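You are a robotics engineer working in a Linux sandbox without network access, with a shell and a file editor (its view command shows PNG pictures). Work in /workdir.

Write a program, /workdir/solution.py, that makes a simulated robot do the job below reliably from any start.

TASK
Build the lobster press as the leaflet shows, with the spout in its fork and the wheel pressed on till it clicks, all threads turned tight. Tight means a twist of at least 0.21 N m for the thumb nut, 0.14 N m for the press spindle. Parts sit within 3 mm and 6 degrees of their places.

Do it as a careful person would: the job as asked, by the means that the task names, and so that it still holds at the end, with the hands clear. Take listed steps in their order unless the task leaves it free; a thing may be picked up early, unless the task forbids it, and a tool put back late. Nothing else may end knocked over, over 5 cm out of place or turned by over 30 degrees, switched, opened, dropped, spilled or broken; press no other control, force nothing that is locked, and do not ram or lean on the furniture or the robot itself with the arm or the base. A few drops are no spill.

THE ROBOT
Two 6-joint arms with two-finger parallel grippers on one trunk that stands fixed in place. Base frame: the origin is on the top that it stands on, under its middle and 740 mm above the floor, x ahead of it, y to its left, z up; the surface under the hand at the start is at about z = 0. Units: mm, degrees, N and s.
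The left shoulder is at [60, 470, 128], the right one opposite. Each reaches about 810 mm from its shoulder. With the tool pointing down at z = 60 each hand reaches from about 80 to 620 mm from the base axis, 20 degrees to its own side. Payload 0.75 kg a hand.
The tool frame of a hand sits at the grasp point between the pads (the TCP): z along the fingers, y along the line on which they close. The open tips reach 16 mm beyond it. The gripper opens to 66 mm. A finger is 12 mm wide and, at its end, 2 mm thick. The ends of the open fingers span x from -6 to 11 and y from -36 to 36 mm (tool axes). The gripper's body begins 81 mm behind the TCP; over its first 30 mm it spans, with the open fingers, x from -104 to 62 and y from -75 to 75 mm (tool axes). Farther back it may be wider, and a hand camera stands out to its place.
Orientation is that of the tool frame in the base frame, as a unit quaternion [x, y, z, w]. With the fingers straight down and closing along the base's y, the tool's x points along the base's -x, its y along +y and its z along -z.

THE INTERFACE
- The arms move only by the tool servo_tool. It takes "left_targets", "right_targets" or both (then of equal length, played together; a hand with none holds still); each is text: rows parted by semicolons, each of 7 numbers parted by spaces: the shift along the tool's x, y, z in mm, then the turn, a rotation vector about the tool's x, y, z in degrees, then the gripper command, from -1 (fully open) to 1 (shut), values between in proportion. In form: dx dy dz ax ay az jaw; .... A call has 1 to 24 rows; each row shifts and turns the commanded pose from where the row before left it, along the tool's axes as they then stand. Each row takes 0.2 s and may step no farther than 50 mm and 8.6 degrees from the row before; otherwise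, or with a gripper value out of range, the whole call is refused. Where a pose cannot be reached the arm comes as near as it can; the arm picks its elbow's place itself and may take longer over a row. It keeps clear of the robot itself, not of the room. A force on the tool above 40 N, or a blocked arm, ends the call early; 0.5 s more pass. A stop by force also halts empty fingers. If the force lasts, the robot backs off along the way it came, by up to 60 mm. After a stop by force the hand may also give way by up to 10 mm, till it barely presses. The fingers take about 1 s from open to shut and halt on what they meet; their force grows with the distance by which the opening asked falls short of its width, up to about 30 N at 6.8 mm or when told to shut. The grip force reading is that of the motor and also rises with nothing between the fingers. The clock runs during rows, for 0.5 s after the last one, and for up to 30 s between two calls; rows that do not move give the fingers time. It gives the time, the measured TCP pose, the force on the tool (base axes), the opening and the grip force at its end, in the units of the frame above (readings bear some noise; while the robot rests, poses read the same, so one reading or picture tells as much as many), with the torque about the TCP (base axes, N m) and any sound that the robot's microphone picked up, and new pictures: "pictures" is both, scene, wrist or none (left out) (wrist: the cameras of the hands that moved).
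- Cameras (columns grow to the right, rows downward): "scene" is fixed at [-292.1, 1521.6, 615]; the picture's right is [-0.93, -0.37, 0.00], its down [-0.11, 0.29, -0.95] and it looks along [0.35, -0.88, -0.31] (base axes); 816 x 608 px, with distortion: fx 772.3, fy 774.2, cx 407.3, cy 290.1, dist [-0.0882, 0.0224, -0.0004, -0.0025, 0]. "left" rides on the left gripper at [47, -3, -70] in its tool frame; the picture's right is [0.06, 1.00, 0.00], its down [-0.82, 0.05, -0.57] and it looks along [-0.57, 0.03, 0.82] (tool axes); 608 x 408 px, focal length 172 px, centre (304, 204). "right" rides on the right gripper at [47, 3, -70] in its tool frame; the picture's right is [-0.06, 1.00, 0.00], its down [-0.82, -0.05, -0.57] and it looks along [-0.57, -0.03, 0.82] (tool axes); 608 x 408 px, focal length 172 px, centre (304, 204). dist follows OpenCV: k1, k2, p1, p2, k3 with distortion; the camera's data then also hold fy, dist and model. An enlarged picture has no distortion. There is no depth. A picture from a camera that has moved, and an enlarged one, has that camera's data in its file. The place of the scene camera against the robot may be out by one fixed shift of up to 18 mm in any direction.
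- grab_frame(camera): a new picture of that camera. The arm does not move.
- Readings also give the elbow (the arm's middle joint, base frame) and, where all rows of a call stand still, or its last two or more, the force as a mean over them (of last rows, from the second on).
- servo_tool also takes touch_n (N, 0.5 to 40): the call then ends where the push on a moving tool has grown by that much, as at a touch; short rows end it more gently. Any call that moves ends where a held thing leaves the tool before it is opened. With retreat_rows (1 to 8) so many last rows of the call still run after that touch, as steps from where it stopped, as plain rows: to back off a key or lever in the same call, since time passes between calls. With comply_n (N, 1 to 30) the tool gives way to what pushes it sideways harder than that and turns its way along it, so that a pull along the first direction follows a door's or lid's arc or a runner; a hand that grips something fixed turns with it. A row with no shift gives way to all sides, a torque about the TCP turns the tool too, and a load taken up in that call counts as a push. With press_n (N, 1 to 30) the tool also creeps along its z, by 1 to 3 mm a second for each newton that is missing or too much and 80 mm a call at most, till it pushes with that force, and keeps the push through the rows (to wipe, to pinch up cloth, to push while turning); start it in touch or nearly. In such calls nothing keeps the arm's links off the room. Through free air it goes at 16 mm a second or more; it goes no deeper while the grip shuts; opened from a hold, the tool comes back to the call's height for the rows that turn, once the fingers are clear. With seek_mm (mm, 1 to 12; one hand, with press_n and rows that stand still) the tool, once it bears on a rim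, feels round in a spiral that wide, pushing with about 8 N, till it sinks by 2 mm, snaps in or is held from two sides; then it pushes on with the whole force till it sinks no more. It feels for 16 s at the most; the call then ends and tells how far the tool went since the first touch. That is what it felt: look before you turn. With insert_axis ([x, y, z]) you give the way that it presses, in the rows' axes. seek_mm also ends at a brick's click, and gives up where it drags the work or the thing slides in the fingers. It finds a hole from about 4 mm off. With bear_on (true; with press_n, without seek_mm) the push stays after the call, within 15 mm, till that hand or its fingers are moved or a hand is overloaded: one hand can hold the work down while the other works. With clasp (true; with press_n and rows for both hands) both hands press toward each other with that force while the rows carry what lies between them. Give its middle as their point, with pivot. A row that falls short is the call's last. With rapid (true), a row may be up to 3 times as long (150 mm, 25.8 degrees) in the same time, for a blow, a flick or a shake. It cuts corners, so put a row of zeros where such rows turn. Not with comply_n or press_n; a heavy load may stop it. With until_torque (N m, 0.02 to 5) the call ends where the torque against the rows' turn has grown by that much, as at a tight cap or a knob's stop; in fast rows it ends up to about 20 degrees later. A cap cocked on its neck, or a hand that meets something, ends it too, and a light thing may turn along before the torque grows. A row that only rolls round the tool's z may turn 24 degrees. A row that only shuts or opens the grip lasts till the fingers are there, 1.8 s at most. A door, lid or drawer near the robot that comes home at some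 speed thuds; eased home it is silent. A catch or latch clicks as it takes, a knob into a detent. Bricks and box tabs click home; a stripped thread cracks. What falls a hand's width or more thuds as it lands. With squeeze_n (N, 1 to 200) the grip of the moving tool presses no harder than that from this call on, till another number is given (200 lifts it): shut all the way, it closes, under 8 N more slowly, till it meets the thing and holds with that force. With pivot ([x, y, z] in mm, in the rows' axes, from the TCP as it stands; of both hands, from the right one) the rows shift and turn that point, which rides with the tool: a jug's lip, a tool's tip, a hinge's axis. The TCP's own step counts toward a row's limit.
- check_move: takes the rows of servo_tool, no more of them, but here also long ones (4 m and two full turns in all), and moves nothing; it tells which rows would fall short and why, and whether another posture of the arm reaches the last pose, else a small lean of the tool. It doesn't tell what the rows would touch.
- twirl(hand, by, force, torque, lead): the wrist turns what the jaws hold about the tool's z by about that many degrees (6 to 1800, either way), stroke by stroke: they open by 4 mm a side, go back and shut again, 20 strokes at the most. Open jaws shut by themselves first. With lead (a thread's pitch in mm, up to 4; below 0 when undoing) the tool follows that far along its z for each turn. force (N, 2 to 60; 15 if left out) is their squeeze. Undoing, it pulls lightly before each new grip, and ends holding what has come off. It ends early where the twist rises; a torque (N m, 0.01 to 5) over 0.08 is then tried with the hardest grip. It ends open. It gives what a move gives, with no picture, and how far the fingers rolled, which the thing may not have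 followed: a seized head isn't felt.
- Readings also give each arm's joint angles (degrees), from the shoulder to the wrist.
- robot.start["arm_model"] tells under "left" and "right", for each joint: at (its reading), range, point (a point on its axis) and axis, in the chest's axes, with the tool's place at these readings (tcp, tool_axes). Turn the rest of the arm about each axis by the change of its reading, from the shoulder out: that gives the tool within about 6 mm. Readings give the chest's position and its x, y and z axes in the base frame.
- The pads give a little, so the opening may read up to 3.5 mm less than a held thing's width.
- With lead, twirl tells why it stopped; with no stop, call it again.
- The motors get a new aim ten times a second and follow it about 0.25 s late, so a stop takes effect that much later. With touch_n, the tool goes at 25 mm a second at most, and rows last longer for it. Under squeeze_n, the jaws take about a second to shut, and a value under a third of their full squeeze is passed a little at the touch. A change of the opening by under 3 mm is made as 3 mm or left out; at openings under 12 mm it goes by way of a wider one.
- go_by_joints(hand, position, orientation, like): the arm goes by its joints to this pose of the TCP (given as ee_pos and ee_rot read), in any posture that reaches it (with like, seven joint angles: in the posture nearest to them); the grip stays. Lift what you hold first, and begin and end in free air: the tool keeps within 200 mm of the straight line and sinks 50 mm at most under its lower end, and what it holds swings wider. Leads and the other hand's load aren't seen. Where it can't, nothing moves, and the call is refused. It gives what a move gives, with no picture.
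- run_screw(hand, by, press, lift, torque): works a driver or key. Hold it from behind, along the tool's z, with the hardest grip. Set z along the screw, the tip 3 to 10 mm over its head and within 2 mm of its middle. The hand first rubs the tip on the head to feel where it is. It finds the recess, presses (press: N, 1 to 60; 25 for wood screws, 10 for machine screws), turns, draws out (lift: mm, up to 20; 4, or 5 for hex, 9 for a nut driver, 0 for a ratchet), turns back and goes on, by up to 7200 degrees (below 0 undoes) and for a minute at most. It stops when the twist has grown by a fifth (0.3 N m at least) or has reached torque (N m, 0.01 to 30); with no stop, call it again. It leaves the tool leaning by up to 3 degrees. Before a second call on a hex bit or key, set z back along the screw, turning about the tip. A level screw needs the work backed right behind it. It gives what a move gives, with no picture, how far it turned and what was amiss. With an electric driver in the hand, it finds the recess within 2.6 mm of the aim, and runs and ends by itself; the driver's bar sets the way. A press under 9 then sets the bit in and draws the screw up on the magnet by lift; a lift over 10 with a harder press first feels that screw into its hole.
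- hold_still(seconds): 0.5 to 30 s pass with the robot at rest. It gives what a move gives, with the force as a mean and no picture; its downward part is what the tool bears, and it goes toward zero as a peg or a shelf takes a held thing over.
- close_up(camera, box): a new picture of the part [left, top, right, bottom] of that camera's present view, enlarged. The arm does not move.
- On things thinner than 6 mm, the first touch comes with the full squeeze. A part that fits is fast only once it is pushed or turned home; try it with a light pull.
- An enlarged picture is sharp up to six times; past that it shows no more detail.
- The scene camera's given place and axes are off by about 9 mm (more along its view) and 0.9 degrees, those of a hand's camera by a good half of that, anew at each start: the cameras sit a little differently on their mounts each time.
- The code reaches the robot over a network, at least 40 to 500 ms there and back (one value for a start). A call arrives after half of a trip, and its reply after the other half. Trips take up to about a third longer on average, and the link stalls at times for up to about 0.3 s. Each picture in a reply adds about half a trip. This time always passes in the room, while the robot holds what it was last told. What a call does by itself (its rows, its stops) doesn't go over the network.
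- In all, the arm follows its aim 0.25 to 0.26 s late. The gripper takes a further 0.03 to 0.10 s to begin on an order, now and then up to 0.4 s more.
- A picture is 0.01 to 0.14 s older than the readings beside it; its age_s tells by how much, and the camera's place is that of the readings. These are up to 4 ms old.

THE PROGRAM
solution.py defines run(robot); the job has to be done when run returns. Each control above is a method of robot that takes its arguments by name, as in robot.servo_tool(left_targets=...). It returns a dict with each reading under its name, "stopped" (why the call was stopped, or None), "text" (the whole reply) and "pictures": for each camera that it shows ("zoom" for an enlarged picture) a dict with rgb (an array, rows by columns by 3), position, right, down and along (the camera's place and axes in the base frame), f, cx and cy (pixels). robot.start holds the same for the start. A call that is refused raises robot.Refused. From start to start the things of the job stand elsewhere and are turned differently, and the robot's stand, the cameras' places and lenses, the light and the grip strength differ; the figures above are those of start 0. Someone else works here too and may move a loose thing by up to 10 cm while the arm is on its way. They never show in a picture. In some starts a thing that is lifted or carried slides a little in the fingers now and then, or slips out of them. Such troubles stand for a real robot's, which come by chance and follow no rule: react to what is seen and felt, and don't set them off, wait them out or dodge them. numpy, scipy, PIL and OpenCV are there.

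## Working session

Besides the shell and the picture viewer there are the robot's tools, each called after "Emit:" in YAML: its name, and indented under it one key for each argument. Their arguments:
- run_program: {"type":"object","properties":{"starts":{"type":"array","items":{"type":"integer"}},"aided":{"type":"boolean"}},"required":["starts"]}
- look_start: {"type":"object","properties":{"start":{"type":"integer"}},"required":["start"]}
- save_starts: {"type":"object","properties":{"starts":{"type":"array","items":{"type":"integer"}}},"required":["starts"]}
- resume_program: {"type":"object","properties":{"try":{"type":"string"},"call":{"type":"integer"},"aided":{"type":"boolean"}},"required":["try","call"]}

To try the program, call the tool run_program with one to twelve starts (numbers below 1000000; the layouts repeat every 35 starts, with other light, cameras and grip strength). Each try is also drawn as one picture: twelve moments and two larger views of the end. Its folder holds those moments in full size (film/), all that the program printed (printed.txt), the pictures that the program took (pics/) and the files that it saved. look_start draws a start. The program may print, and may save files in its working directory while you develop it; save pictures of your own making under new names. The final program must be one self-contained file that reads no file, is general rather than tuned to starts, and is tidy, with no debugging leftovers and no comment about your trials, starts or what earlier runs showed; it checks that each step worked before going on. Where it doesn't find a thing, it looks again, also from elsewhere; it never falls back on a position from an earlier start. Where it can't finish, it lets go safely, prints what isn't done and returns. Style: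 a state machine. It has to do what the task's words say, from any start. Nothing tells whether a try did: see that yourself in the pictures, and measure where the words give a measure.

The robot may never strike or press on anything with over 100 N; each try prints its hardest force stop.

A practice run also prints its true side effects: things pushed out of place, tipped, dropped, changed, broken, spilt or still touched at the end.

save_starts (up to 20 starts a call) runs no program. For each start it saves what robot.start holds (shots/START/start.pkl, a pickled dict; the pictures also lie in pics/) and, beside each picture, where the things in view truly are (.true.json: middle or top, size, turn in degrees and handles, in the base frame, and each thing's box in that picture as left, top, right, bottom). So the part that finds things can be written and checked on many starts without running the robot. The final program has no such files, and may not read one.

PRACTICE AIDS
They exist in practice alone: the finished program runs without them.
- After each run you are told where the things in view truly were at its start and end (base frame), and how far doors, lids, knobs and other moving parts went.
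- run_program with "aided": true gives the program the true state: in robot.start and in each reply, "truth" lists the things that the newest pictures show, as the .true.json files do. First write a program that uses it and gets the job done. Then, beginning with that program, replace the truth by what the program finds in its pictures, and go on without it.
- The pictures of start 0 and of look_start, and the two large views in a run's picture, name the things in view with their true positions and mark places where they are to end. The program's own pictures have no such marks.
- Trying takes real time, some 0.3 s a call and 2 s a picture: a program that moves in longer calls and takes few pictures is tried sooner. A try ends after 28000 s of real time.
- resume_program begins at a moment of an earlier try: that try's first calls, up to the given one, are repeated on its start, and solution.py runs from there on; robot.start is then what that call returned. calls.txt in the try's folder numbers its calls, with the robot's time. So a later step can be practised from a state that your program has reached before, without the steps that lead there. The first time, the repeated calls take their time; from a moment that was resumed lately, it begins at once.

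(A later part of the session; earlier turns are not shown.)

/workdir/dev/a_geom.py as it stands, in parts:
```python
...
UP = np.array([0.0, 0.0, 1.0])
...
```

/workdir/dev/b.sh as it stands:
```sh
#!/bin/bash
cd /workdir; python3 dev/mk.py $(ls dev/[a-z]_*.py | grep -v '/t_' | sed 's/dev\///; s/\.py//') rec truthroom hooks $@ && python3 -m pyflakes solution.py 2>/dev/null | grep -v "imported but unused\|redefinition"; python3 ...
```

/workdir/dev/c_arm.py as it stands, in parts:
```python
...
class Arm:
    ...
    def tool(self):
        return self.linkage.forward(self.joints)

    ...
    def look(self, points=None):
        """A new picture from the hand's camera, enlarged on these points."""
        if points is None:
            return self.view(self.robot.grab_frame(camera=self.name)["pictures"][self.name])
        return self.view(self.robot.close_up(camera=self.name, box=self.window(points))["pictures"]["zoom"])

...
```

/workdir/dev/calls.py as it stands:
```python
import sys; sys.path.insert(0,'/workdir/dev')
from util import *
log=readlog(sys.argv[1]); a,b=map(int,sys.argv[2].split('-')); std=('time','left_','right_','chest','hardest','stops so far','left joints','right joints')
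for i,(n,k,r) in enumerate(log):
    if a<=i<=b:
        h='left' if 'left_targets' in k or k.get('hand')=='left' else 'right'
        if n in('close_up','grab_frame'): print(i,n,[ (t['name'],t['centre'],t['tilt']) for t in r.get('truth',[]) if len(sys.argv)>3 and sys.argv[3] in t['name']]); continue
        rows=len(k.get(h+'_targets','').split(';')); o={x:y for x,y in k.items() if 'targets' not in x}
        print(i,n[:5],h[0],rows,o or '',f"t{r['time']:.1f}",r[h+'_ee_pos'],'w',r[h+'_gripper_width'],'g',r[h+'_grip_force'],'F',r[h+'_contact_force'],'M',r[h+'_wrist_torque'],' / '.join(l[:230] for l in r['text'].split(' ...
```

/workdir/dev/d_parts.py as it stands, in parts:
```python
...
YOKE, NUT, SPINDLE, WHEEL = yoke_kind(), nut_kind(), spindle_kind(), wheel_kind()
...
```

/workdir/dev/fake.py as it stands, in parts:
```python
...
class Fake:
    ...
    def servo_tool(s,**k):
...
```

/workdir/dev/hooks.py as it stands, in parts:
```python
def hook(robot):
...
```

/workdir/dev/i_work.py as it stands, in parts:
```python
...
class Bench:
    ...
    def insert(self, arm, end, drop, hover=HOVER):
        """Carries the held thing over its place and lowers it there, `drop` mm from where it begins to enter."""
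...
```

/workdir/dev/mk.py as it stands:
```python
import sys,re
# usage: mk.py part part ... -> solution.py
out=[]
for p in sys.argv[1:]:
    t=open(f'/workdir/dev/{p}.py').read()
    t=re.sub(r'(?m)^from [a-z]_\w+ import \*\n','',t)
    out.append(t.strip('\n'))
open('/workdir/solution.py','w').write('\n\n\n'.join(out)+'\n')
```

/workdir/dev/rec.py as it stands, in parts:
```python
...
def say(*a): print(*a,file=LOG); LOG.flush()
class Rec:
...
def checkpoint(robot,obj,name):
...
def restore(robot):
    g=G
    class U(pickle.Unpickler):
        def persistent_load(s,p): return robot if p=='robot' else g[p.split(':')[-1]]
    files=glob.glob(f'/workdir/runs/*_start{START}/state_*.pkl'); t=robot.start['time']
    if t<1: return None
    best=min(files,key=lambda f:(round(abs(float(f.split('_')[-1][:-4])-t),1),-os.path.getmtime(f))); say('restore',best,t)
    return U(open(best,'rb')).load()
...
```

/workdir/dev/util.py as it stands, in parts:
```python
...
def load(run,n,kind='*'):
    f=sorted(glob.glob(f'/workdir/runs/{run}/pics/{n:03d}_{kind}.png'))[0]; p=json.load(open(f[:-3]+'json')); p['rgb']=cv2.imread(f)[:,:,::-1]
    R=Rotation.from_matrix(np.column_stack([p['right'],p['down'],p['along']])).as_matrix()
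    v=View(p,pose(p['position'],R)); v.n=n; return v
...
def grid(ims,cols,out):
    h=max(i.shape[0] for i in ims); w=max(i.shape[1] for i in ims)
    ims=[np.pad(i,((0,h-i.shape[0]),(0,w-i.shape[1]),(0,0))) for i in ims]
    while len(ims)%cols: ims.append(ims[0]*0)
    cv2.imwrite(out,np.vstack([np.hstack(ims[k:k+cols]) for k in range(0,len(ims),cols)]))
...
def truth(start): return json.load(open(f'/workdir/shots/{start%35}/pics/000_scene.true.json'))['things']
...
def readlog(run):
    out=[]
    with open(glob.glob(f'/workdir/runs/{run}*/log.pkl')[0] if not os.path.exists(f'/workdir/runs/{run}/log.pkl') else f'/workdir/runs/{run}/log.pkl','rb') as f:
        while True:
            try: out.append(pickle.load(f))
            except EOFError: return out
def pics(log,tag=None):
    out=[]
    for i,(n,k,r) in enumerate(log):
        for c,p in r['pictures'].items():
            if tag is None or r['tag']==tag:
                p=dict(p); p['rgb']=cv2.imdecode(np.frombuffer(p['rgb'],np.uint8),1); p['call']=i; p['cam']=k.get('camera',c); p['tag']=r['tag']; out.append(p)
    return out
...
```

View /workdir/v/a.png

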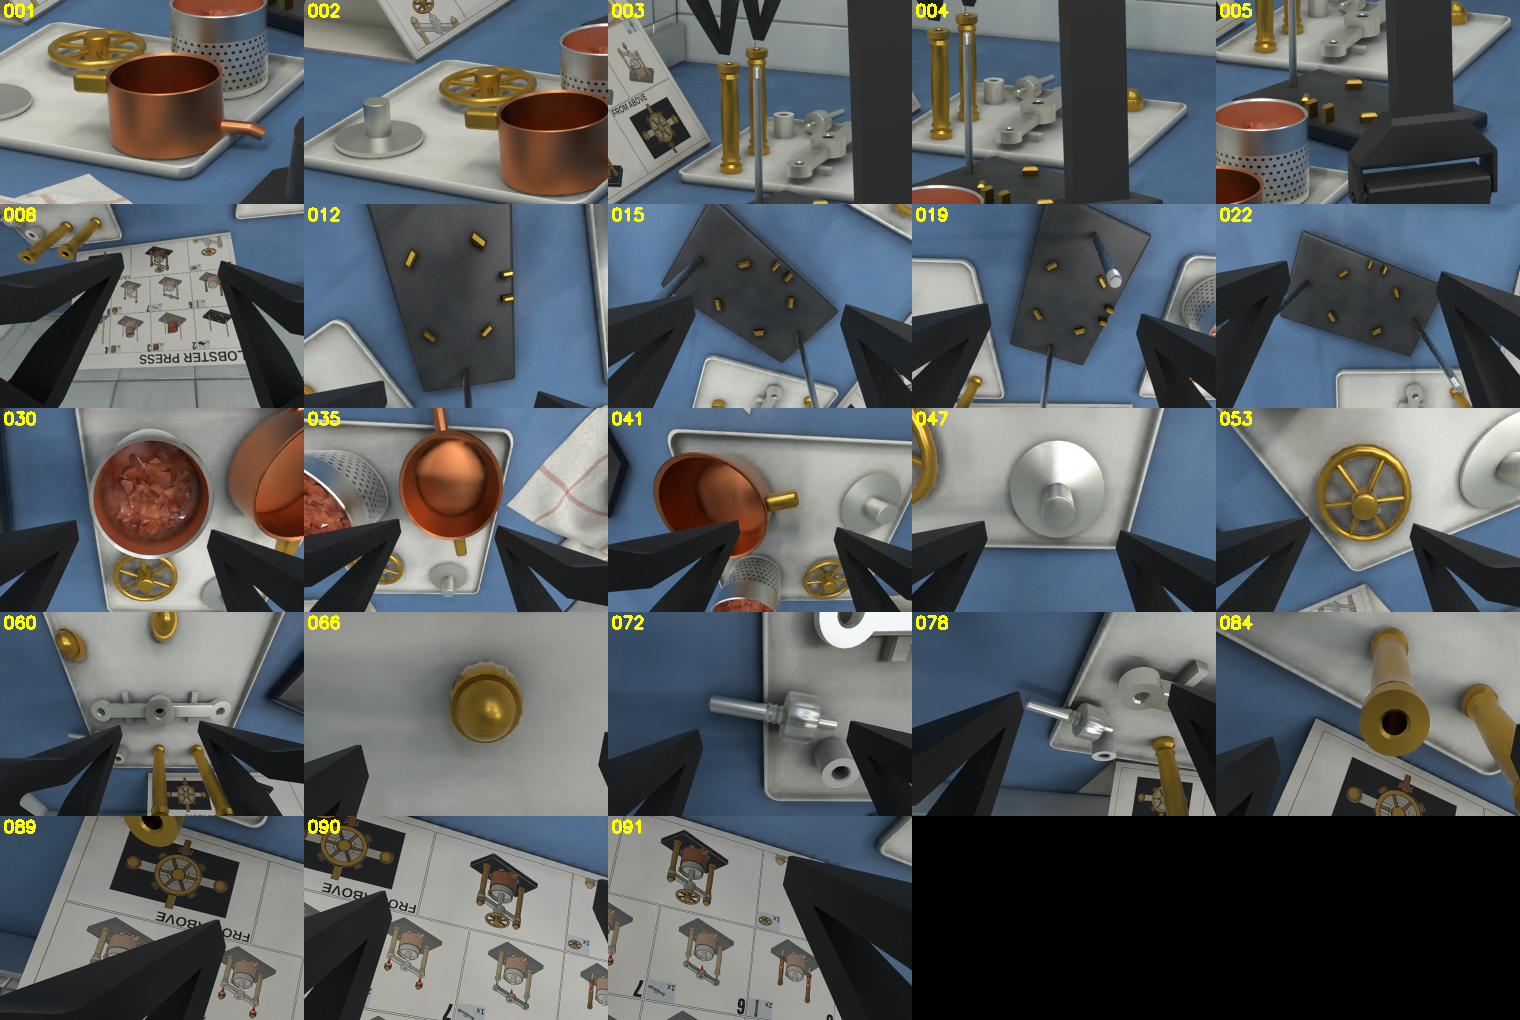

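```bash
cd /workdir; python3 dev/calls.py 023_start8 222-233 nut; cat > dev/e10.py <<'P'
STD=('time','left_','right_','chest','hardest','stops so far','left joints','right joints')
def note(robot,a,r,tag=''):
    a.note(r); a.aim=a.read
    say(f"#{robot.n} {tag} t {r['time']:.1f} p {a.tool[:3,3]} q6 {np.degrees(a.read[5]):.0f} w {a.width} g {r[a.name+'_grip_force']} F {a.force} M {a.torque}",' / '.join(l[:260] for l in r['text'].split('\n') if not l.startswith(STD)))
def tru(robot,a,name,pts):
    a.look(pts); say('    truth',[(t['centre'],t['yaw'],t['tilt']) for t in robot.truth if name in t['name']], [t for t in robot.truth if name in t['name']][:1] if robot.n<4 else '')
def run(robot):
    robot=Rec(robot); hook(robot); b,a,end=restore(robot)
    pts=a.load.thing.kind.skin*1.5+end[:3,3]
    note(robot,a,robot.hold_still(seconds=0.5),'start'); tru(robot,a,'nut',pts)
    for k in range(4):
        note(robot,a,robot.twirl(hand=a.name,by=360,lead=1.25,force=15),'twirl'); tru(robot,a,'nut',pts)
    checkpoint(robot,(b,a,end),'twirled')
P
dev/b.sh e10
```

```text
222 servo l 3  t344.1 [356.5, -21.0, 31.4] w 27.0 g 33.0 F [1.4, -1.7, -3.8] M [-0.08, -0.05, 0.03] 
223 close_up [('thumb nut', [404.0, -62.0, 14.0], 0), ('thumb nut', [357.0, -17.0, 32.0], 1)]
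224 servo l 10  t347.3 [257.0, 147.4, 242.1] w 27.0 g 33.4 F [2.4, -4.2, 1.1] M [-0.08, -0.09, -0.01] 
225 close_up [('thumb nut', [404.0, -62.0, 14.0], 0), ('thumb nut', [257.0, 151.0, 242.0], 1)]
226 servo l 1  t348.6 [259.4, 147.0, 238.5] w 27.0 g 32.7 F [-1.1, 1.8, -2.2] M [-0.1, -0.03, 0.0] 
227 close_up [('thumb nut', [404.0, -62.0, 14.0], 0), ('thumb nut', [259.0, 151.0, 238.0], 0)]
228 servo l 2  t350.1 [257.9, 146.1, 205.9] w 27.0 g 32.9 F [0.7, 0.2, 0.2] M [0.09, 0.0, 0.01] 
229 servo l 1  t351.0 [258.1, 145.5, 205.2] w 27.0 g 33.2 F [-2.1, 2.2, -1.5] M [0.03, 0.03, 0.04] 
230 servo l 3 {'touch_n': 9.0} t352.8 [257.8, 146.3, 192.7] w 27.0 g 33.1 F [0.3, 1.2, -3.1] M [-0.1, -0.22, 0.0] stopped in row 3 (left hand): the force on the tool changed by as much as was asked; the commanded pose now lies on the row's line, as far along as the tool got
231 servo l 1 {'touch_n': 9.0} t354.1 [257.8, 146.3, 192.6] w 27.0 g 32.7 F [0.0, 1.2, -3.7] M [-0.19, -0.31, 0.03] stopped in row 1 (left hand): the force on the tool changed by as much as was asked; the commanded pose now lies on the row's line, as far along as the tool got
232 close_up [('thumb nut', [404.0, -62.0, 14.0], 0), ('thumb nut', [257.0, 150.0, 193.0], 0)]
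```

Emit:
resume_program:
  try: "023_start8"
  call: 232
  aided: true

```text
start 8: the program ran to its end; ended at 467 s after 10 calls; force stops 0; side effects: none; picture: runs/024_start8/film.png
truly, at the start (base frame, mm): press base middle [248.0, 65.0, 92.0], turned -96.0 degrees; juice pot middle [303.0, 381.0, 35.0], turned -89.0 degrees; shell basket middle [272.0, 264.0, 46.0], turned -89.0 degrees; plunger middle [428.0, 387.0, 25.0], turned -89.0 degrees; column middle [453.0, -132.0, 72.0], turned -90.0 degrees; column middle [453.0, -207.0, 72.0], turned -90.0 degrees; yoke middle [368.0, -206.0, 25.0], turned -90.0 degrees; thumb nut middle [404.0, -62.0, 14.0], turned 73.0 degrees; thumb nut middle [271.0, -158.0, 18.0], turned 72.0 degrees; press spindle middle [332.0, -339.0, 17.0], turned -58.0 degrees; hand wheel middle [395.0, 260.0, 19.0], turned 115.0 degrees; peg drainer middle [363.0, -207.0, 17.0], turned -90.0 degrees; pot tray middle [341.0, 327.0, 8.0], turned -89.0 degrees; lobster press leaflet middle [614.0, 69.0, 133.0], turned -90.0 degrees
truly, at the end (base frame, mm): press base middle [248.0, 65.0, 92.0], turned -96.0 degrees; juice pot middle [245.0, 66.0, 53.0], turned -98.0 degrees; shell basket middle [248.0, 67.0, 68.0], turned -52.0 degrees; plunger middle [247.0, 67.0, 111.0], turned 23.0 degrees; column middle [239.0, -18.0, 90.0], turned 53.0 degrees; column middle [257.0, 151.0, 90.0], turned 53.0 degrees; yoke middle [248.0, 65.0, 168.0], turned -96.0 degrees; thumb nut middle [404.0, -62.0, 14.0], turned 73.0 degrees; thumb nut middle [257.0, 150.0, 187.0], turned -164.0 degrees; press spindle middle [332.0, -339.0, 17.0], turned -57.0 degrees; hand wheel middle [395.0, 260.0, 19.0], turned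 115.0 degrees; pot tray middle [341.0, 327.0, 8.0], turned -89.0 degrees; peg drainer middle [363.0, -207.0, 17.0], turned -90.0 degrees; lobster press leaflet middle [614.0, 69.0, 133.0], turned -90.0 degrees
```

```bash
cd /workdir; cat runs/024_start8/dev.txt | cut -c1-700; python3 - <<'P'
import sys,glob; sys.path.insert(0,'/workdir/dev')
from util import *
log=readlog('024_start8')
print(log[3][2]['text'])
grid([cv2.resize(p['rgb'][:,:,::-1],None,fx=.7,fy=.7) for p in pics(log)],3,'v/a.png')
P
```

```text
restore /workdir/runs/023_start8/state_354.10.pkl 354.2
#1 start t 355.4 p [250.98 147.77 196.35] q6 -144 w 27.0 g 33.3 F [-0.72  0.9  -3.43] M [-0.22 -0.27  0.06] 
    truth [([404.0, -62.0, 14.0], 73.0, 0), ([257.0, 150.0, 193.0], -157.0, 0)] [{'name': 'thumb nut', 'centre': [404.0, -62.0, 14.0], 'size': [28.0, 27.0, 28.0], 'yaw': 73.0, 'tilt': 0, 'foot_top_z': [0.0, 28.0]}]
#3 twirl t 375.3 p [251.07 146.96 195.89] q6 35 w 42.3 g 0.0 F [-0.44  0.82 -0.33] M [ 0.05 -0.01 -0.01] fingers rolled: 360.0 / strokes: 3
    truth [([404.0, -62.0, 14.0], 73.0, 0), ([257.0, 150.0, 191.0], -157.0, 0)] 
#5 twirl t 405.6 p [250.99 147.49 193.89] q6 35 w 42.0 g 0.0 F [ 0.1  -0.24 -0.31] M [-0.01 -0.03 -0.05] fingers rolled: 360.0 / strokes: 4
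    truth [([404.0, -62.0, 14.0], 73.0, 0), ([257.0, 150.0, 190.0], -158.0, 0)] 
#7 twirl t 436.2 p [250.86 147.04 193.35] q6 34 w 42.6 g 0.0 F [ 0.47 -1.12  0.39] M [0.09 0.03 0.  ] fingers rolled: 360.0 / strokes: 4
    truth [([404.0, -62.0, 14.0], 73.0, 0), ([257.0, 150.0, 189.0], -161.0, 0)] 
#9 twirl t 466.6 p [250.98 147.14 191.9 ] q6 34 w 41.2 g 0.2 F [-0.2  -0.06 -1.08] M [-0.05 -0.06  0.03] fingers rolled: 360.0 / strokes: 4
    truth [([404.0, -62.0, 14.0], 73.0, 0), ([257.0, 150.0, 187.0], -164.0, 0)] 
== CHECKPOINT twirled call 10 t 466.6
time: 375.3
left_ee_pos: [257.7, 145.7, 191.9]
left_ee_rot: [0.737, 0.676, 0.014, 0.004]
left_contact_force: [-0.8, 1.6, -0.6]
left_mean force: [-0.44, 0.82, -0.33]
left_wrist_torque: [0.05, -0.01, -0.01]
left_gripper_width: 42.3
left_grip_force: 0.0
left_joint angles: [59.5, 4.2, 0.0, 91.8, -1.7, 84.0, -35.3]
left_elbow: [101.0, 400.1, 422.8]
right_ee_pos: [352.4, -447.4, 280.0]
right_ee_rot: [0.015, 1.0, 0.018, 0.016]
right_contact_force: [0.2, -0.7, -0.5]
right_mean force: [0.29, 0.06, 0.13]
right_wrist_torque: [0.02, 0.04, 0.03]
right_gripper_width: 66.1
right_grip_force: 0.1
right_joint angles: [3.1, -13.1, 0.0, 94.4, 2.0, 96.8, 5.0]
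right_elbow: [50.0, -470.9, 434.0]
chest position: [-0.2, 0.0, 128.0]
chest axes: [[1.0, 0.0, 0.0], [0.0, 1.0, 0.0], [0.0, 0.0, 1.0]]
fingers rolled: 360.0
strokes: 3
```

View /workdir/v/a.png

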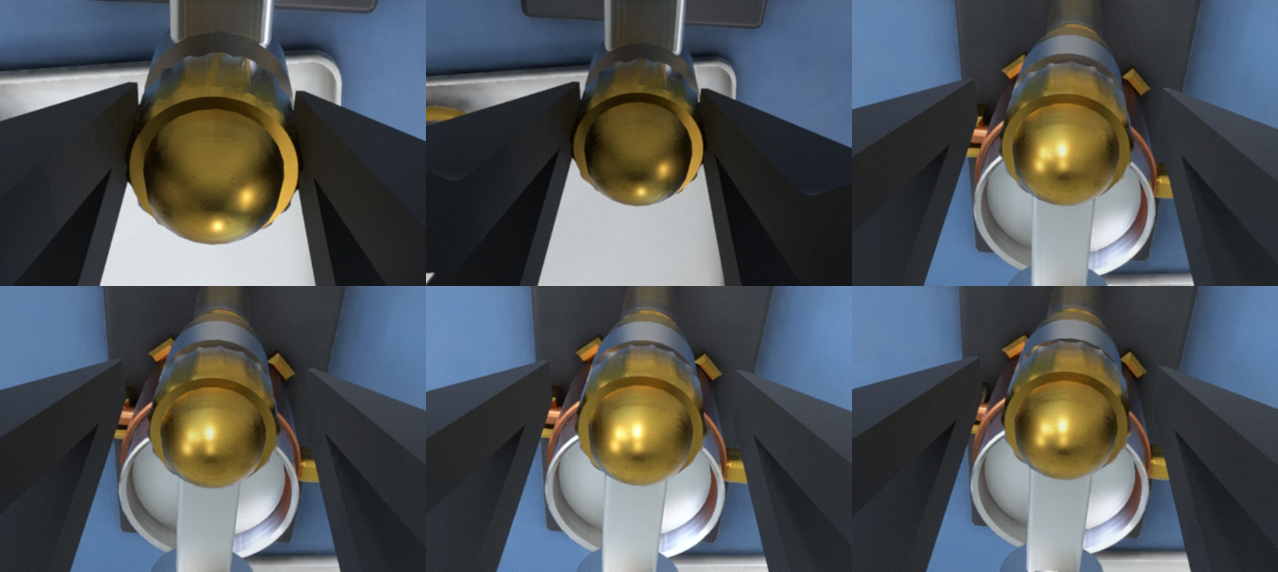

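```bash
cd /workdir; python3 - <<'P'
t=open('dev/e10.py').read()
open('dev/x0.py','w').write(t[:t.index('def run')])
P
cat > dev/e10.py <<'P'
def run(robot):
    robot=Rec(robot); hook(robot); b,a,end=restore(robot)
    pts=NUT.skin*1.5+end[:3,3]
    note(robot,a,robot.hold_still(seconds=0.5),'start')
    rows=lambda n,deg,dz,jaw:';'.join([f'0 0 {dz} 0 0 {deg} {jaw}']*n)
    sv=lambda r,tag,**k:note(robot,a,robot.servo_tool(left_targets=r,**k),tag)
    for k in range(4):
        sv(rows(8,-22,0,-0.2),'back')
        sv(rows(1,0,0,1),'shut')
        sv(rows(8,22,22/360*1.5,1),'turn',until_torque=0.15)
        tru(robot,a,'nut',pts)
        if robot.r and a.reply['stopped']: break
        sv(rows(1,0,0,-0.2),'open')
    checkpoint(robot,(b,a,end),'snug')
    for k in range(10):
        sv(rows(1,4,0,1),'more'); 
    tru(robot,a,'nut',pts)
P
dev/b.sh x0 e10
```

```text
(no output)
```

Emit:
resume_program:
  try: "024_start8"
  call: 242
  aided: true

```text
start 8: the program ran to its end; ended at 505 s after 32 calls; force stops 0; side effects: lp nut1 is still touched; picture: runs/025_start8/film.png
truly, at the start (base frame, mm): press base middle [248.0, 65.0, 92.0], turned -96.0 degrees; juice pot middle [303.0, 381.0, 35.0], turned -89.0 degrees; shell basket middle [272.0, 264.0, 46.0], turned -89.0 degrees; plunger middle [428.0, 387.0, 25.0], turned -89.0 degrees; column middle [453.0, -132.0, 72.0], turned -90.0 degrees; column middle [453.0, -207.0, 72.0], turned -90.0 degrees; yoke middle [368.0, -206.0, 25.0], turned -90.0 degrees; thumb nut middle [404.0, -62.0, 14.0], turned 73.0 degrees; thumb nut middle [271.0, -158.0, 18.0], turned 72.0 degrees; press spindle middle [332.0, -339.0, 17.0], turned -58.0 degrees; hand wheel middle [395.0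, 260.0, 19.0], turned 115.0 degrees; peg drainer middle [363.0, -207.0, 17.0], turned -90.0 degrees; pot tray middle [341.0, 327.0, 8.0], turned -89.0 degrees; lobster press leaflet middle [614.0, 69.0, 133.0], turned -90.0 degrees
truly, at the end (base frame, mm): press base middle [248.0, 65.0, 92.0], turned -96.0 degrees; juice pot middle [245.0, 66.0, 53.0], turned -98.0 degrees; shell basket middle [248.0, 67.0, 68.0], turned -52.0 degrees; plunger middle [247.0, 67.0, 111.0], turned 23.0 degrees; column middle [239.0, -18.0, 90.0], turned 53.0 degrees; column middle [257.0, 151.0, 90.0], turned 53.0 degrees; yoke middle [248.0, 65.0, 168.0], turned -96.0 degrees; thumb nut middle [404.0, -62.0, 14.0], turned 73.0 degrees; thumb nut middle [257.0, 150.0, 185.0], turned -172.0 degrees; press spindle middle [332.0, -339.0, 17.0], turned -57.0 degrees; hand wheel middle [395.0, 260.0, 19.0], turned 115.0 degrees; pot tray middle [341.0, 327.0, 8.0], turned -89.0 degrees; peg drainer middle [363.0, -207.0, 17.0], turned -90.0 degrees; lobster press leaflet middle [614.0, 69.0, 133.0], turned -90.0 degrees
```

```bash
cd /workdir; cat runs/025_start8/dev.txt | cut -c1-400
```

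```text
restore /workdir/runs/024_start8/state_466.60.pkl 466.7
#1 start t 468.0 p [251.24 147.21 192.05] q6 34 w 41.2 g 0.1 F [ 0.03  0.12 -0.74] M [-0.09 -0.05  0.03] 
#2 back t 470.2 p [249.99 147.11 191.79] q6 -142 w 41.2 g 0.1 F [ 0.7 -0.8 -0.6] M [ 0.02  0.1  -0.01] 
#3 shut t 471.4 p [251.3  147.29 191.77] q6 -142 w 26.7 g 33.2 F [ 0.38 -0.36 -0.16] M [-0.06 -0.14  0.03] 
#4 turn t 473.7 p [250.85 146.39 191.61] q6 33 w 26.1 g 32.9 F [-1.  -1.4  0.1] M [-0.06 -0.3   0.01] 
    truth [([404.0, -62.0, 14.0], 73.0, 0), ([257.0, 150.0, 187.0], 17.0, 0)] 
#6 open t 474.9 p [250.97 146.57 191.52] q6 33 w 40.0 g 0.0 F [ 0.71 -1.86  0.  ] M [0.03 0.01 0.  ] 
#7 back t 477.2 p [251.08 147.12 191.47] q6 -142 w 40.0 g 0.0 F [ 0.1 -0.5 -0.5] M [ 0.01  0.03 -0.01] 
#8 shut t 478.4 p [251.1  147.11 191.45] q6 -142 w 26.7 g 32.6 F [ 0.69 -0.93 -0.47] M [0.07 0.02 0.06] 
#9 turn t 480.7 p [250.99 146.75 191.21] q6 33 w 26.1 g 32.9 F [ 0.  -1.6  1. ] M [-0.01 -0.16  0.02] 
    truth [([404.0, -62.0, 14.0], 73.0, 0), ([257.0, 150.0, 186.0], -163.0, 0)] 
#11 open t 481.9 p [250.95 146.73 191.21] q6 33 w 40.0 g 0.1 F [ 0.04 -0.82  0.14] M [ 0.08  0.01 -0.02] 
#12 back t 484.2 p [251.22 146.44 191.11] q6 -142 w 40.0 g 0.1 F [ 1.2 -1.4  1.7] M [ 0.1  -0.01 -0.01] 
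#13 shut t 485.4 p [251.18 146.62 190.8 ] q6 -143 w 26.4 g 33.2 F [ 0.67 -2.02  1.68] M [ 0.06 -0.09 -0.02] 
#14 turn t 487.7 p [251.13 146.95 190.79] q6 33 w 26.1 g 32.7 F [ 0.6 -2.4  0. ] M [ 0.07 -0.07  0.04] 
    truth [([404.0, -62.0, 14.0], 73.0, 0), ([257.0, 150.0, 186.0], 18.0, 0)] 
#16 open t 489.0 p [250.86 147.5  190.32] q6 33 w 39.1 g 0.0 F [ 1.3  -1.89  0.85] M [0.11 0.   0.01] 
#17 back t 491.3 p [250.7  147.63 190.27] q6 -142 w 39.1 g 0.1 F [-0.2  1.  -0.1] M [-0.05 -0.05 -0.01] 
#18 shut t 492.5 p [251.06 147.77 190.25] q6 -142 w 26.7 g 33.0 F [-0.04 -0.69 -0.07] M [ 0.   -0.14 -0.02] 
#19 turn t 494.8 p [251.05 146.26 189.99] q6 32 w 26.7 g 32.9 F [-0.4 -0.4  0.1] M [-0.1  -0.23  0.18] 
    truth [([404.0, -62.0, 14.0], 73.0, 0), ([257.0, 150.0, 185.0], -158.0, 0)] 
#21 open t 496.1 p [250.52 146.22 189.93] q6 34 w 39.4 g 0.1 F [ 0.17 -0.59 -0.05] M [-0.07 -0.07  0.  ] 
== CHECKPOINT snug call 21 t 496.1
#22 more t 496.9 p [250.95 146.32 189.95] q6 36 w 26.7 g 33.2 F [-0.1 -0.6  0.2] M [-0.07 -0.11  0.23] 
#23 more t 497.8 p [251.1  146.38 189.98] q6 39 w 26.7 g 32.5 F [ 0.8 -0.7 -0.4] M [-0.04 -0.16  0.3 ] 
#24 more t 498.6 p [250.98 146.44 189.81] q6 43 w 26.7 g 33.0 F [-0.6 -1.8  1. ] M [-0.14 -0.29  0.34] 
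#25 more t 499.4 p [250.85 146.52 189.74] q6 46 w 26.7 g 32.4 F [-0.4 -1.  -0.4] M [-0.15 -0.21  0.45] 
#26 more t 500.3 p [251.2  147.34 189.92] q6 51 w 27.0 g 33.1 F [ 0.1  1.3 -0.1] M [-0.06 -0.11  0.36] 
#27 more t 501.1 p [250.94 146.8  189.81] q6 56 w 27.3 g 32.9 F [-0.3 -1.1  2. ] M [ 0.08 -0.09  0.27] 
#28 more t 502.0 p [250.98 146.76 189.94] q6 60 w 27.3 g 33.5 F [ 0.1 -0.8  1.2] M [-0.03 -0.07  0.26] 
#29 more t 502.8 p [251.44 146.99 190.06] q6 65 w 27.0 g 32.7 F [-0.9  1.7 -0.7] M [-0.11 -0.21  0.16] 
#30 more t 503.7 p [251.16 146.87 189.82] q6 70 w 26.4 g 33.0 F [-1.3  1.1  3.2] M [-0.07 -0.16  0.02] 
#31 more t 504.7 p [251.41 146.94 189.91] q6 73 w 26.1 g 33.0 F [ 0.  -0.3  1.1] M [ 0.   -0.09  0.08] 
    truth [([404.0, -62.0, 14.0], 73.0, 0), ([257.0, 150.0, 185.0], -172.0, 0)] 
```

```bash
cd /workdir
grep -A22 "CHECKPOINT held" runs/023_start19/dev.txt | cut -c1-200; grep -A22 "CHECKPOINT held" runs/023_start21/dev.txt | cut -c1-200
python3 dev/calls.py 023_start19 250-261 nut | cut -c1-250
cat > dev/e10.py <<'P'
def run(robot):
    robot=Rec(robot); hook(robot); b,a,end=restore(robot)
    pts=NUT.skin*1.5+end[:3,3]
    note(robot,a,robot.hold_still(seconds=0.5),'start')
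    ax=a.tool[:3,:3].T@-UP
    r=robot.servo_tool(**{a.name+'_targets':';'.join(['0 0 0 0 0 0 1']*4)},press_n=8,seek_mm=6,insert_axis=[float(v) for v in ax])
    note(robot,a,r,'seek'); say(r['text'][-600:])
    tru(robot,a,'nut',pts)
    checkpoint(robot,(b,a,end),'sought')
P
dev/b.sh x0 e10
```

```text
== CHECKPOINT held call 250 t 374.6
  #252 inspect w 26.5 F [ 3.2 -4.4 -0.1] share 0.73/86 moved [0.1 0.0 -0.1 -0.1 0.2 -0.0] pinch [ 0.08  0.02 -0.1 ] true-est [-4.05  2.27  1.42] tilt 0 (est 0.2)
  #252 settle [1.3 1.5 0.8 0.1 0.1 0.3] F [ 3.2 -4.4 -0.1]
  #253 sight share 0.75/400 [-1.5 0.5 -0.2 0.0 -0.5 0.0]
  #257 settle [-0.1 0.2 -0.3 0.1 -0.1 -0.0] F [-1.3  1.3 -2.5]
   # 258 STOP stopped in row 2 (left hand): the force on the tool changed by as much as was asked; the commanded pose now lies on the row's line, as far along as th
   # 259 STOP stopped in row 1 (left hand): the force on the tool changed by as much as was asked; the commanded pose now lies on the row's line, as far along as th
  #259 lower left 11.6 [-1.9 2.6 11.6 0.1 0.0 -0.0] F [-2.5  2.7 -2.5] w 26.5
== CHECKPOINT touch call 260 t 385.9
== CHECKPOINT held call 207 t 314.5
  #210 inspect w 26.0 F [-1.5 -3.6 -1.7] share 0.75/91 moved [0.1 -0.0 -0.1 0.0 0.1 0.0] pinch [ 0.06 -0.02 -0.15] true-est [-7.75 -1.03  0.9 ] tilt 1 (est 0.7)
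  #210 settle [-0.2 1.8 -2.4 -0.6 -0.2 -0.1] F [-1.5 -3.6 -1.7]
  #211 sight share 0.73/255 [0.2 1.1 0.7 -0.2 -0.2 0.1]
  #213 settle [0.3 0.2 -0.2 0.1 -0.0 0.1] F [ 0.5  0.7 -2.4]
   # 214 STOP stopped in row 3 (right hand): the force on the tool changed by as much as was asked; the commanded pose now lies on the row's line, as far along as t
   # 215 STOP stopped in row 1 (right hand): the force on the tool changed by as much as was asked; the commanded pose now lies on the row's line, as far along as t
  #215 lower left 10.4 [0.6 -0.8 10.4 1.4 -0.7 0.1] F [1.1 0.3 1.3] w 26.0
== CHECKPOINT touch call 216 t 330.0
250 close_up [('thumb nut', [266.0, -16.0, 33.0], 1), ('thumb nut', [299.0, -339.0, 14.0], 0)]
251 servo l 16  t378.9 [292.0, 104.8, 241.4] w 26.5 g 32.8 F [3.2, -4.4, -0.1] M [-0.08, -0.08, -0.01] 
252 close_up [('thumb nut', [288.0, 100.0, 240.0], 0), ('thumb nut', [299.0, -339.0, 14.0], 0)]
253 close_up [('thumb nut', [288.0, 100.0, 240.0], 0), ('thumb nut', [299.0, -339.0, 14.0], 0)]
254 servo l 2  t380.7 [287.7, 103.6, 206.6] w 26.5 g 33.2 F [3.3, -3.9, 1.0] M [0.08, 0.08, -0.01] 
255 servo l 1  t381.5 [289.0, 102.8, 206.0] w 26.5 g 32.8 F [0.7, -1.0, -0.5] M [0.04, 0.09, 0.0] 
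256 servo l 1  t382.3 [289.8, 103.1, 206.0] w 26.5 g 33.2 F [0.6, -2.1, -0.8] M [-0.05, 0.0, -0.01] 
257 servo l 1  t383.1 [289.2, 103.9, 206.4] w 26.5 g 33.3 F [-1.3, 1.3, -2.5] M [-0.08, -0.13, 0.02] 
258 servo l 3 {'touch_n': 9.0} t384.8 [287.8, 105.8, 199.3] w 26.5 g 33.2 F [-2.3, 2.8, -2.1] M [-0.08, -0.07, 0.04] stopped in row 2 (left hand): the force on the tool changed by as much as was asked; the commanded pose now lies on the row's line, a
259 servo l 2 {'touch_n': 9.0} t385.9 [287.5, 106.3, 199.2] w 26.5 g 33.2 F [-2.5, 2.7, -2.5] M [-0.08, -0.09, 0.01] stopped in row 1 (left hand): the force on the tool changed by as much as was asked; the commanded pose now lies on the row's line, a
260 close_up [('thumb nut', [283.0, 101.0, 198.0], 0), ('thumb nut', [299.0, -339.0, 14.0], 0)]
```

Emit:
resume_program:
  try: "023_start19"
  call: 260
  aided: true

```text
start 19: the program ran to its end; ended at 396 s after 3 calls; force stops 0; side effects: lp nut0 is still touched; picture: runs/026_start19/film.png
truly, at the start (base frame, mm): press base middle [370.0, 83.0, 92.0], turned 169.0 degrees; juice pot middle [295.0, 391.0, 35.0], turned -90.0 degrees; shell basket middle [263.0, 274.0, 46.0], turned -90.0 degrees; plunger middle [421.0, 396.0, 25.0], turned -90.0 degrees; column middle [453.0, -125.0, 72.0], turned -90.0 degrees; column middle [453.0, -200.0, 72.0], turned -90.0 degrees; yoke middle [368.0, -200.0, 25.0], turned -90.0 degrees; thumb nut middle [282.0, -190.0, 18.0], turned 0.0 degrees; thumb nut middle [299.0, -339.0, 14.0], turned 74.0 degrees; press spindle middle [396.0, -65.0, 17.0], turned 74.0 degrees; hand wheel middle [401.0, 278.0, 19.0], turned -90.0 degrees; peg drainer middle [363.0, -200.0, 17.0], turned -90.0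 degrees; pot tray middle [333.0, 336.0, 8.0], turned -90.0 degrees; lobster press leaflet middle [621.0, 85.0, 133.0], turned -91.0 degrees
truly, at the end (base frame, mm): press base middle [370.0, 83.0, 92.0], turned 169.0 degrees; juice pot middle [371.0, 84.0, 53.0], turned 170.0 degrees; shell basket middle [370.0, 80.0, 68.0], turned 64.0 degrees; plunger middle [370.0, 81.0, 111.0], turned 169.0 degrees; column middle [287.0, 99.0, 90.0], turned 34.0 degrees; column middle [454.0, 67.0, 90.0], turned 19.0 degrees; yoke middle [371.0, 83.0, 168.0], turned 169.0 degrees; thumb nut middle [287.0, 98.0, 193.0], turned -156.0 degrees; thumb nut middle [299.0, -339.0, 14.0], turned 74.0 degrees; press spindle middle [396.0, -65.0, 17.0], turned 75.0 degrees; hand wheel middle [401.0, 278.0, 19.0], turned -90.0 degrees; pot tray middle [333.0, 336.0, 8.0], turned -90.0 degrees; lobster press leaflet middle [621.0, 85.0, 133.0], turned -91.0 degrees; peg drainer middle [363.0, -200.0, 17.0], turned -90.0 degrees
```

Emit:
resume_program:
  try: "023_start21"
  call: 216
  aided: true

```text
start 21: the program ran to its end; ended at 349 s after 3 calls; force stops 0; side effects: lp nut1 is still touched; picture: runs/027_start21/film.png
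truly, at the start (base frame, mm): press base middle [368.0, 37.0, 92.0], turned -170.0 degrees; juice pot middle [324.0, 391.0, 35.0], turned -89.0 degrees; shell basket middle [294.0, 274.0, 46.0], turned -89.0 degrees; plunger middle [449.0, 399.0, 25.0], turned -89.0 degrees; column middle [456.0, -117.0, 72.0], turned -89.0 degrees; column middle [457.0, -192.0, 72.0], turned -89.0 degrees; yoke middle [372.0, -193.0, 25.0], turned -89.0 degrees; thumb nut middle [301.0, -293.0, 18.0], turned -158.0 degrees; thumb nut middle [274.0, -188.0, 18.0], turned 25.0 degrees; press spindle middle [309.0, -99.0, 19.0], turned -19.0 degrees; hand wheel middle [434.0, 265.0, 19.0], turned -119.0 degrees; peg drainer middle [367.0, -193.0, 17.0], turned -89.0 degrees; pot tray middle [362.0, 338.0, 8.0], turned -89.0 degrees; lobster press leaflet middle [627.0, 87.0, 133.0], turned -88.0 degrees
truly, at the end (base frame, mm): press base middle [368.0, 37.0, 92.0], turned -170.0 degrees; juice pot middle [368.0, 39.0, 53.0], turned -169.0 degrees; shell basket middle [369.0, 34.0, 68.0], turned 116.0 degrees; plunger middle [370.0, 35.0, 111.0], turned 87.0 degrees; column middle [285.0, 21.0, 90.0], turned 3.0 degrees; column middle [451.0, 53.0, 90.0], turned 45.0 degrees; yoke middle [368.0, 36.0, 168.0], turned 11.0 degrees; thumb nut middle [301.0, -293.0, 18.0], turned -158.0 degrees; thumb nut middle [284.0, 21.0, 192.0], turned -67.0 degrees; press spindle middle [310.0, -96.0, 19.0], turned 70.0 degrees; hand wheel middle [434.0, 265.0, 19.0], turned -119.0 degrees; pot tray middle [362.0, 338.0, 8.0], turned -89.0 degrees; peg drainer middle [367.0, -194.0, 17.0], turned -89.0 degrees; napkin middle [310.0, 641.0, 16.0], its own corners [[349.0, 653.0, 1.0], [399.0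, 598.0, 15.0], [298.0, 469.0, 1.0], [214.0, 746.0, 1.0]], 37% lying open; lobster press leaflet middle [627.0, 87.0, 133.0], turned -88.0 degrees
```

```bash
cd /workdir; cat runs/026_*/dev.txt runs/027_*/dev.txt | grep -v "^right_\|^left_\|^chest" | cut -c1-500
```

```text
restore /workdir/runs/023_start19/state_385.90.pkl 386.1
#1 start t 387.2 p [288.37  99.04 200.83] q6 -51 w 26.5 g 33.2 F [-1.92  2.6  -2.36] M [-0.07 -0.1   0.01] 
   # 2 STOP stopped in row 4 (left hand): it sank and bears again, or is held from two sides; the commanded pose is now the measured one
#2 seek t 395.5 p [292.38  96.03 194.33] q6 -49 w 26.0 g 33.2 F [-1.34  1.07  8.23] M [-0.05 -0.04 -0.05] the left tool went since the first touch: [3.5, -1.8, -6.2] / stopped in row 4 (left hand): it sank and bears again, or is held from two sides; the commanded pose is now the measured one
ht_contact_force: [1.2, 0.6, 1.7]
left joints allow a turn about the tool's z of: [220.0, -120.0]
the left tool went since the first touch: [3.5, -1.8, -6.2]
stopped in row 4 (left hand): it sank and bears again, or is held from two sides; the commanded pose is now the measured one
    truth [([287.0, 98.0, 193.0], -156.0, 0), ([299.0, -339.0, 14.0], 74.0, 0)] [{'name': 'thumb nut', 'centre': [287.0, 98.0, 193.0], 'size': [28.0, 27.0, 28.0], 'yaw': -156.0, 'tilt': 0, 'foot_top_z': [178.0, 207.0]}]
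== CHECKPOINT sought call 3 t 395.5
restore /workdir/runs/023_start21/state_330.00.pkl 330.1
#1 start t 331.4 p [292.2   22.01 201.17] q6 -158 w 26.0 g 32.8 F [0.75 1.64 1.49] M [-0.03  0.05  0.01] 
#2 seek t 348.9 p [292.4   21.4  194.42] q6 -158 w 26.0 g 33.1 F [0.73 0.4  8.72] M [ 0.2  -0.11  0.02] the right tool went since the first touch: [0.2, 0.0, -1.8]
]
right joints allow a turn about the tool's z of: [330.0, -10.0]
the right tool went since the first touch: [0.2, 0.0, -1.8]
    truth [([301.0, -293.0, 18.0], -158.0, 0), ([284.0, 21.0, 192.0], -67.0, 0)] [{'name': 'thumb nut', 'centre': [301.0, -293.0, 18.0], 'size': [28.0, 27.0, 28.0], 'yaw': -158.0, 'tilt': 0, 'foot_top_z': [4.0, 32.0]}]
== CHECKPOINT sought call 3 t 348.9
```

```bash
cd /workdir
python3 - <<'P'
import sys,glob; sys.path.insert(0,'/workdir/dev')
from util import *
a=cv2.imread('runs/006_start0/pics/072_zoom.png')[100:300,180:500]; b=cv2.imread('runs/006_start0/pics/078_zoom.png')[130:290,210:466]
c=cv2.imread('runs/006_start0/pics/090_zoom.png')[::-1,::-1][20:390,100:500]; d=cv2.imread('runs/006_start0/pics/053_zoom.png')[60:280,170:420]
R=lambda i,s:cv2.resize(i,None,fx=s,fy=s,interpolation=cv2.INTER_CUBIC)
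grid([R(a,2.5),R(b,3.1),R(c,1.5),R(d,2.5)],2,'v/a.png')
for s in range(35): print(s,[(t['centre'],t['yaw'],t['tilt']) for t in truth(s) if 'spindle' in t['name']][0],end='; ')
P
```

```text
0 ([418.0, -318.0, 19.0], -100.0, 90); 1 ([282.0, -322.0, 17.0], -90.0, 94); 2 ([453.0, -275.0, 44.0], -90.0, 0); 3 ([292.0, -111.0, 19.0], -18.0, 90); 4 ([314.0, -108.0, 19.0], -90.0, 90); 5 ([491.0, -242.0, 19.0], -63.0, 90); 6 ([479.0, -332.0, 17.0], -118.0, 95); 7 ([281.0, -302.0, 19.0], 17.0, 90); 8 ([332.0, -339.0, 17.0], -58.0, 95); 9 ([477.0, -255.0, 19.0], -172.0, 90); 10 ([645.0, -249.0, 15.0], 0.0, 90); 11 ([461.0, -248.0, 19.0], 174.0, 90); 12 ([491.0, -42.0, 15.0], -27.0, 90); 13 ([307.0, -116.0, 19.0], -37.0, 90); 14 ([501.0, -341.0, 15.0], -43.0, 90); 15 ([275.0, -133.0, 19.0], 54.0, 90); 16 ([261.0, -235.0, 19.0], -85.0, 90); 17 ([299.0, -128.0, 19.0], -99.0, 90); 18 ([467.0, -347.0, 15.0], -109.0, 90); 19 ([396.0, -65.0, 17.0], 74.0, 95); 20 ([258.0, -121.0, 19.0], 45.0, 90); 21 ([309.0, -99.0, 19.0], -19.0, 90); 22 ([486.0, -291.0, 19.0], 145.0, 90); 23 ([287.0, -294.0, 19.0], 36.0, 90); 24 ([450.0, -52.0, 17.0], 81.0, 95); 25 ([505.0, -305.0, 17.0], 35.0, 95); 26 ([209.0, -157.0, 16.0], 179.0, 94); 27 ([291.0, -104.0, 19.0], -163.0, 90); 28 ([409.0, -365.0, 15.0], 103.0, 90); 29 ([438.0, -246.0, 19.0], 15.0, 90); 30 ([488.0, -83.0, 19.0], 84.0, 90); 31 ([387.0, -337.0, 16.0], -67.0, 93); 32 ([478.0, -296.0, 19.0], 84.0, 90); 33 ([528.0, -319.0, 15.0], -3.0, 90); 34 ([504.0, -314.0, 17.0], -39.0, 95); 
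```

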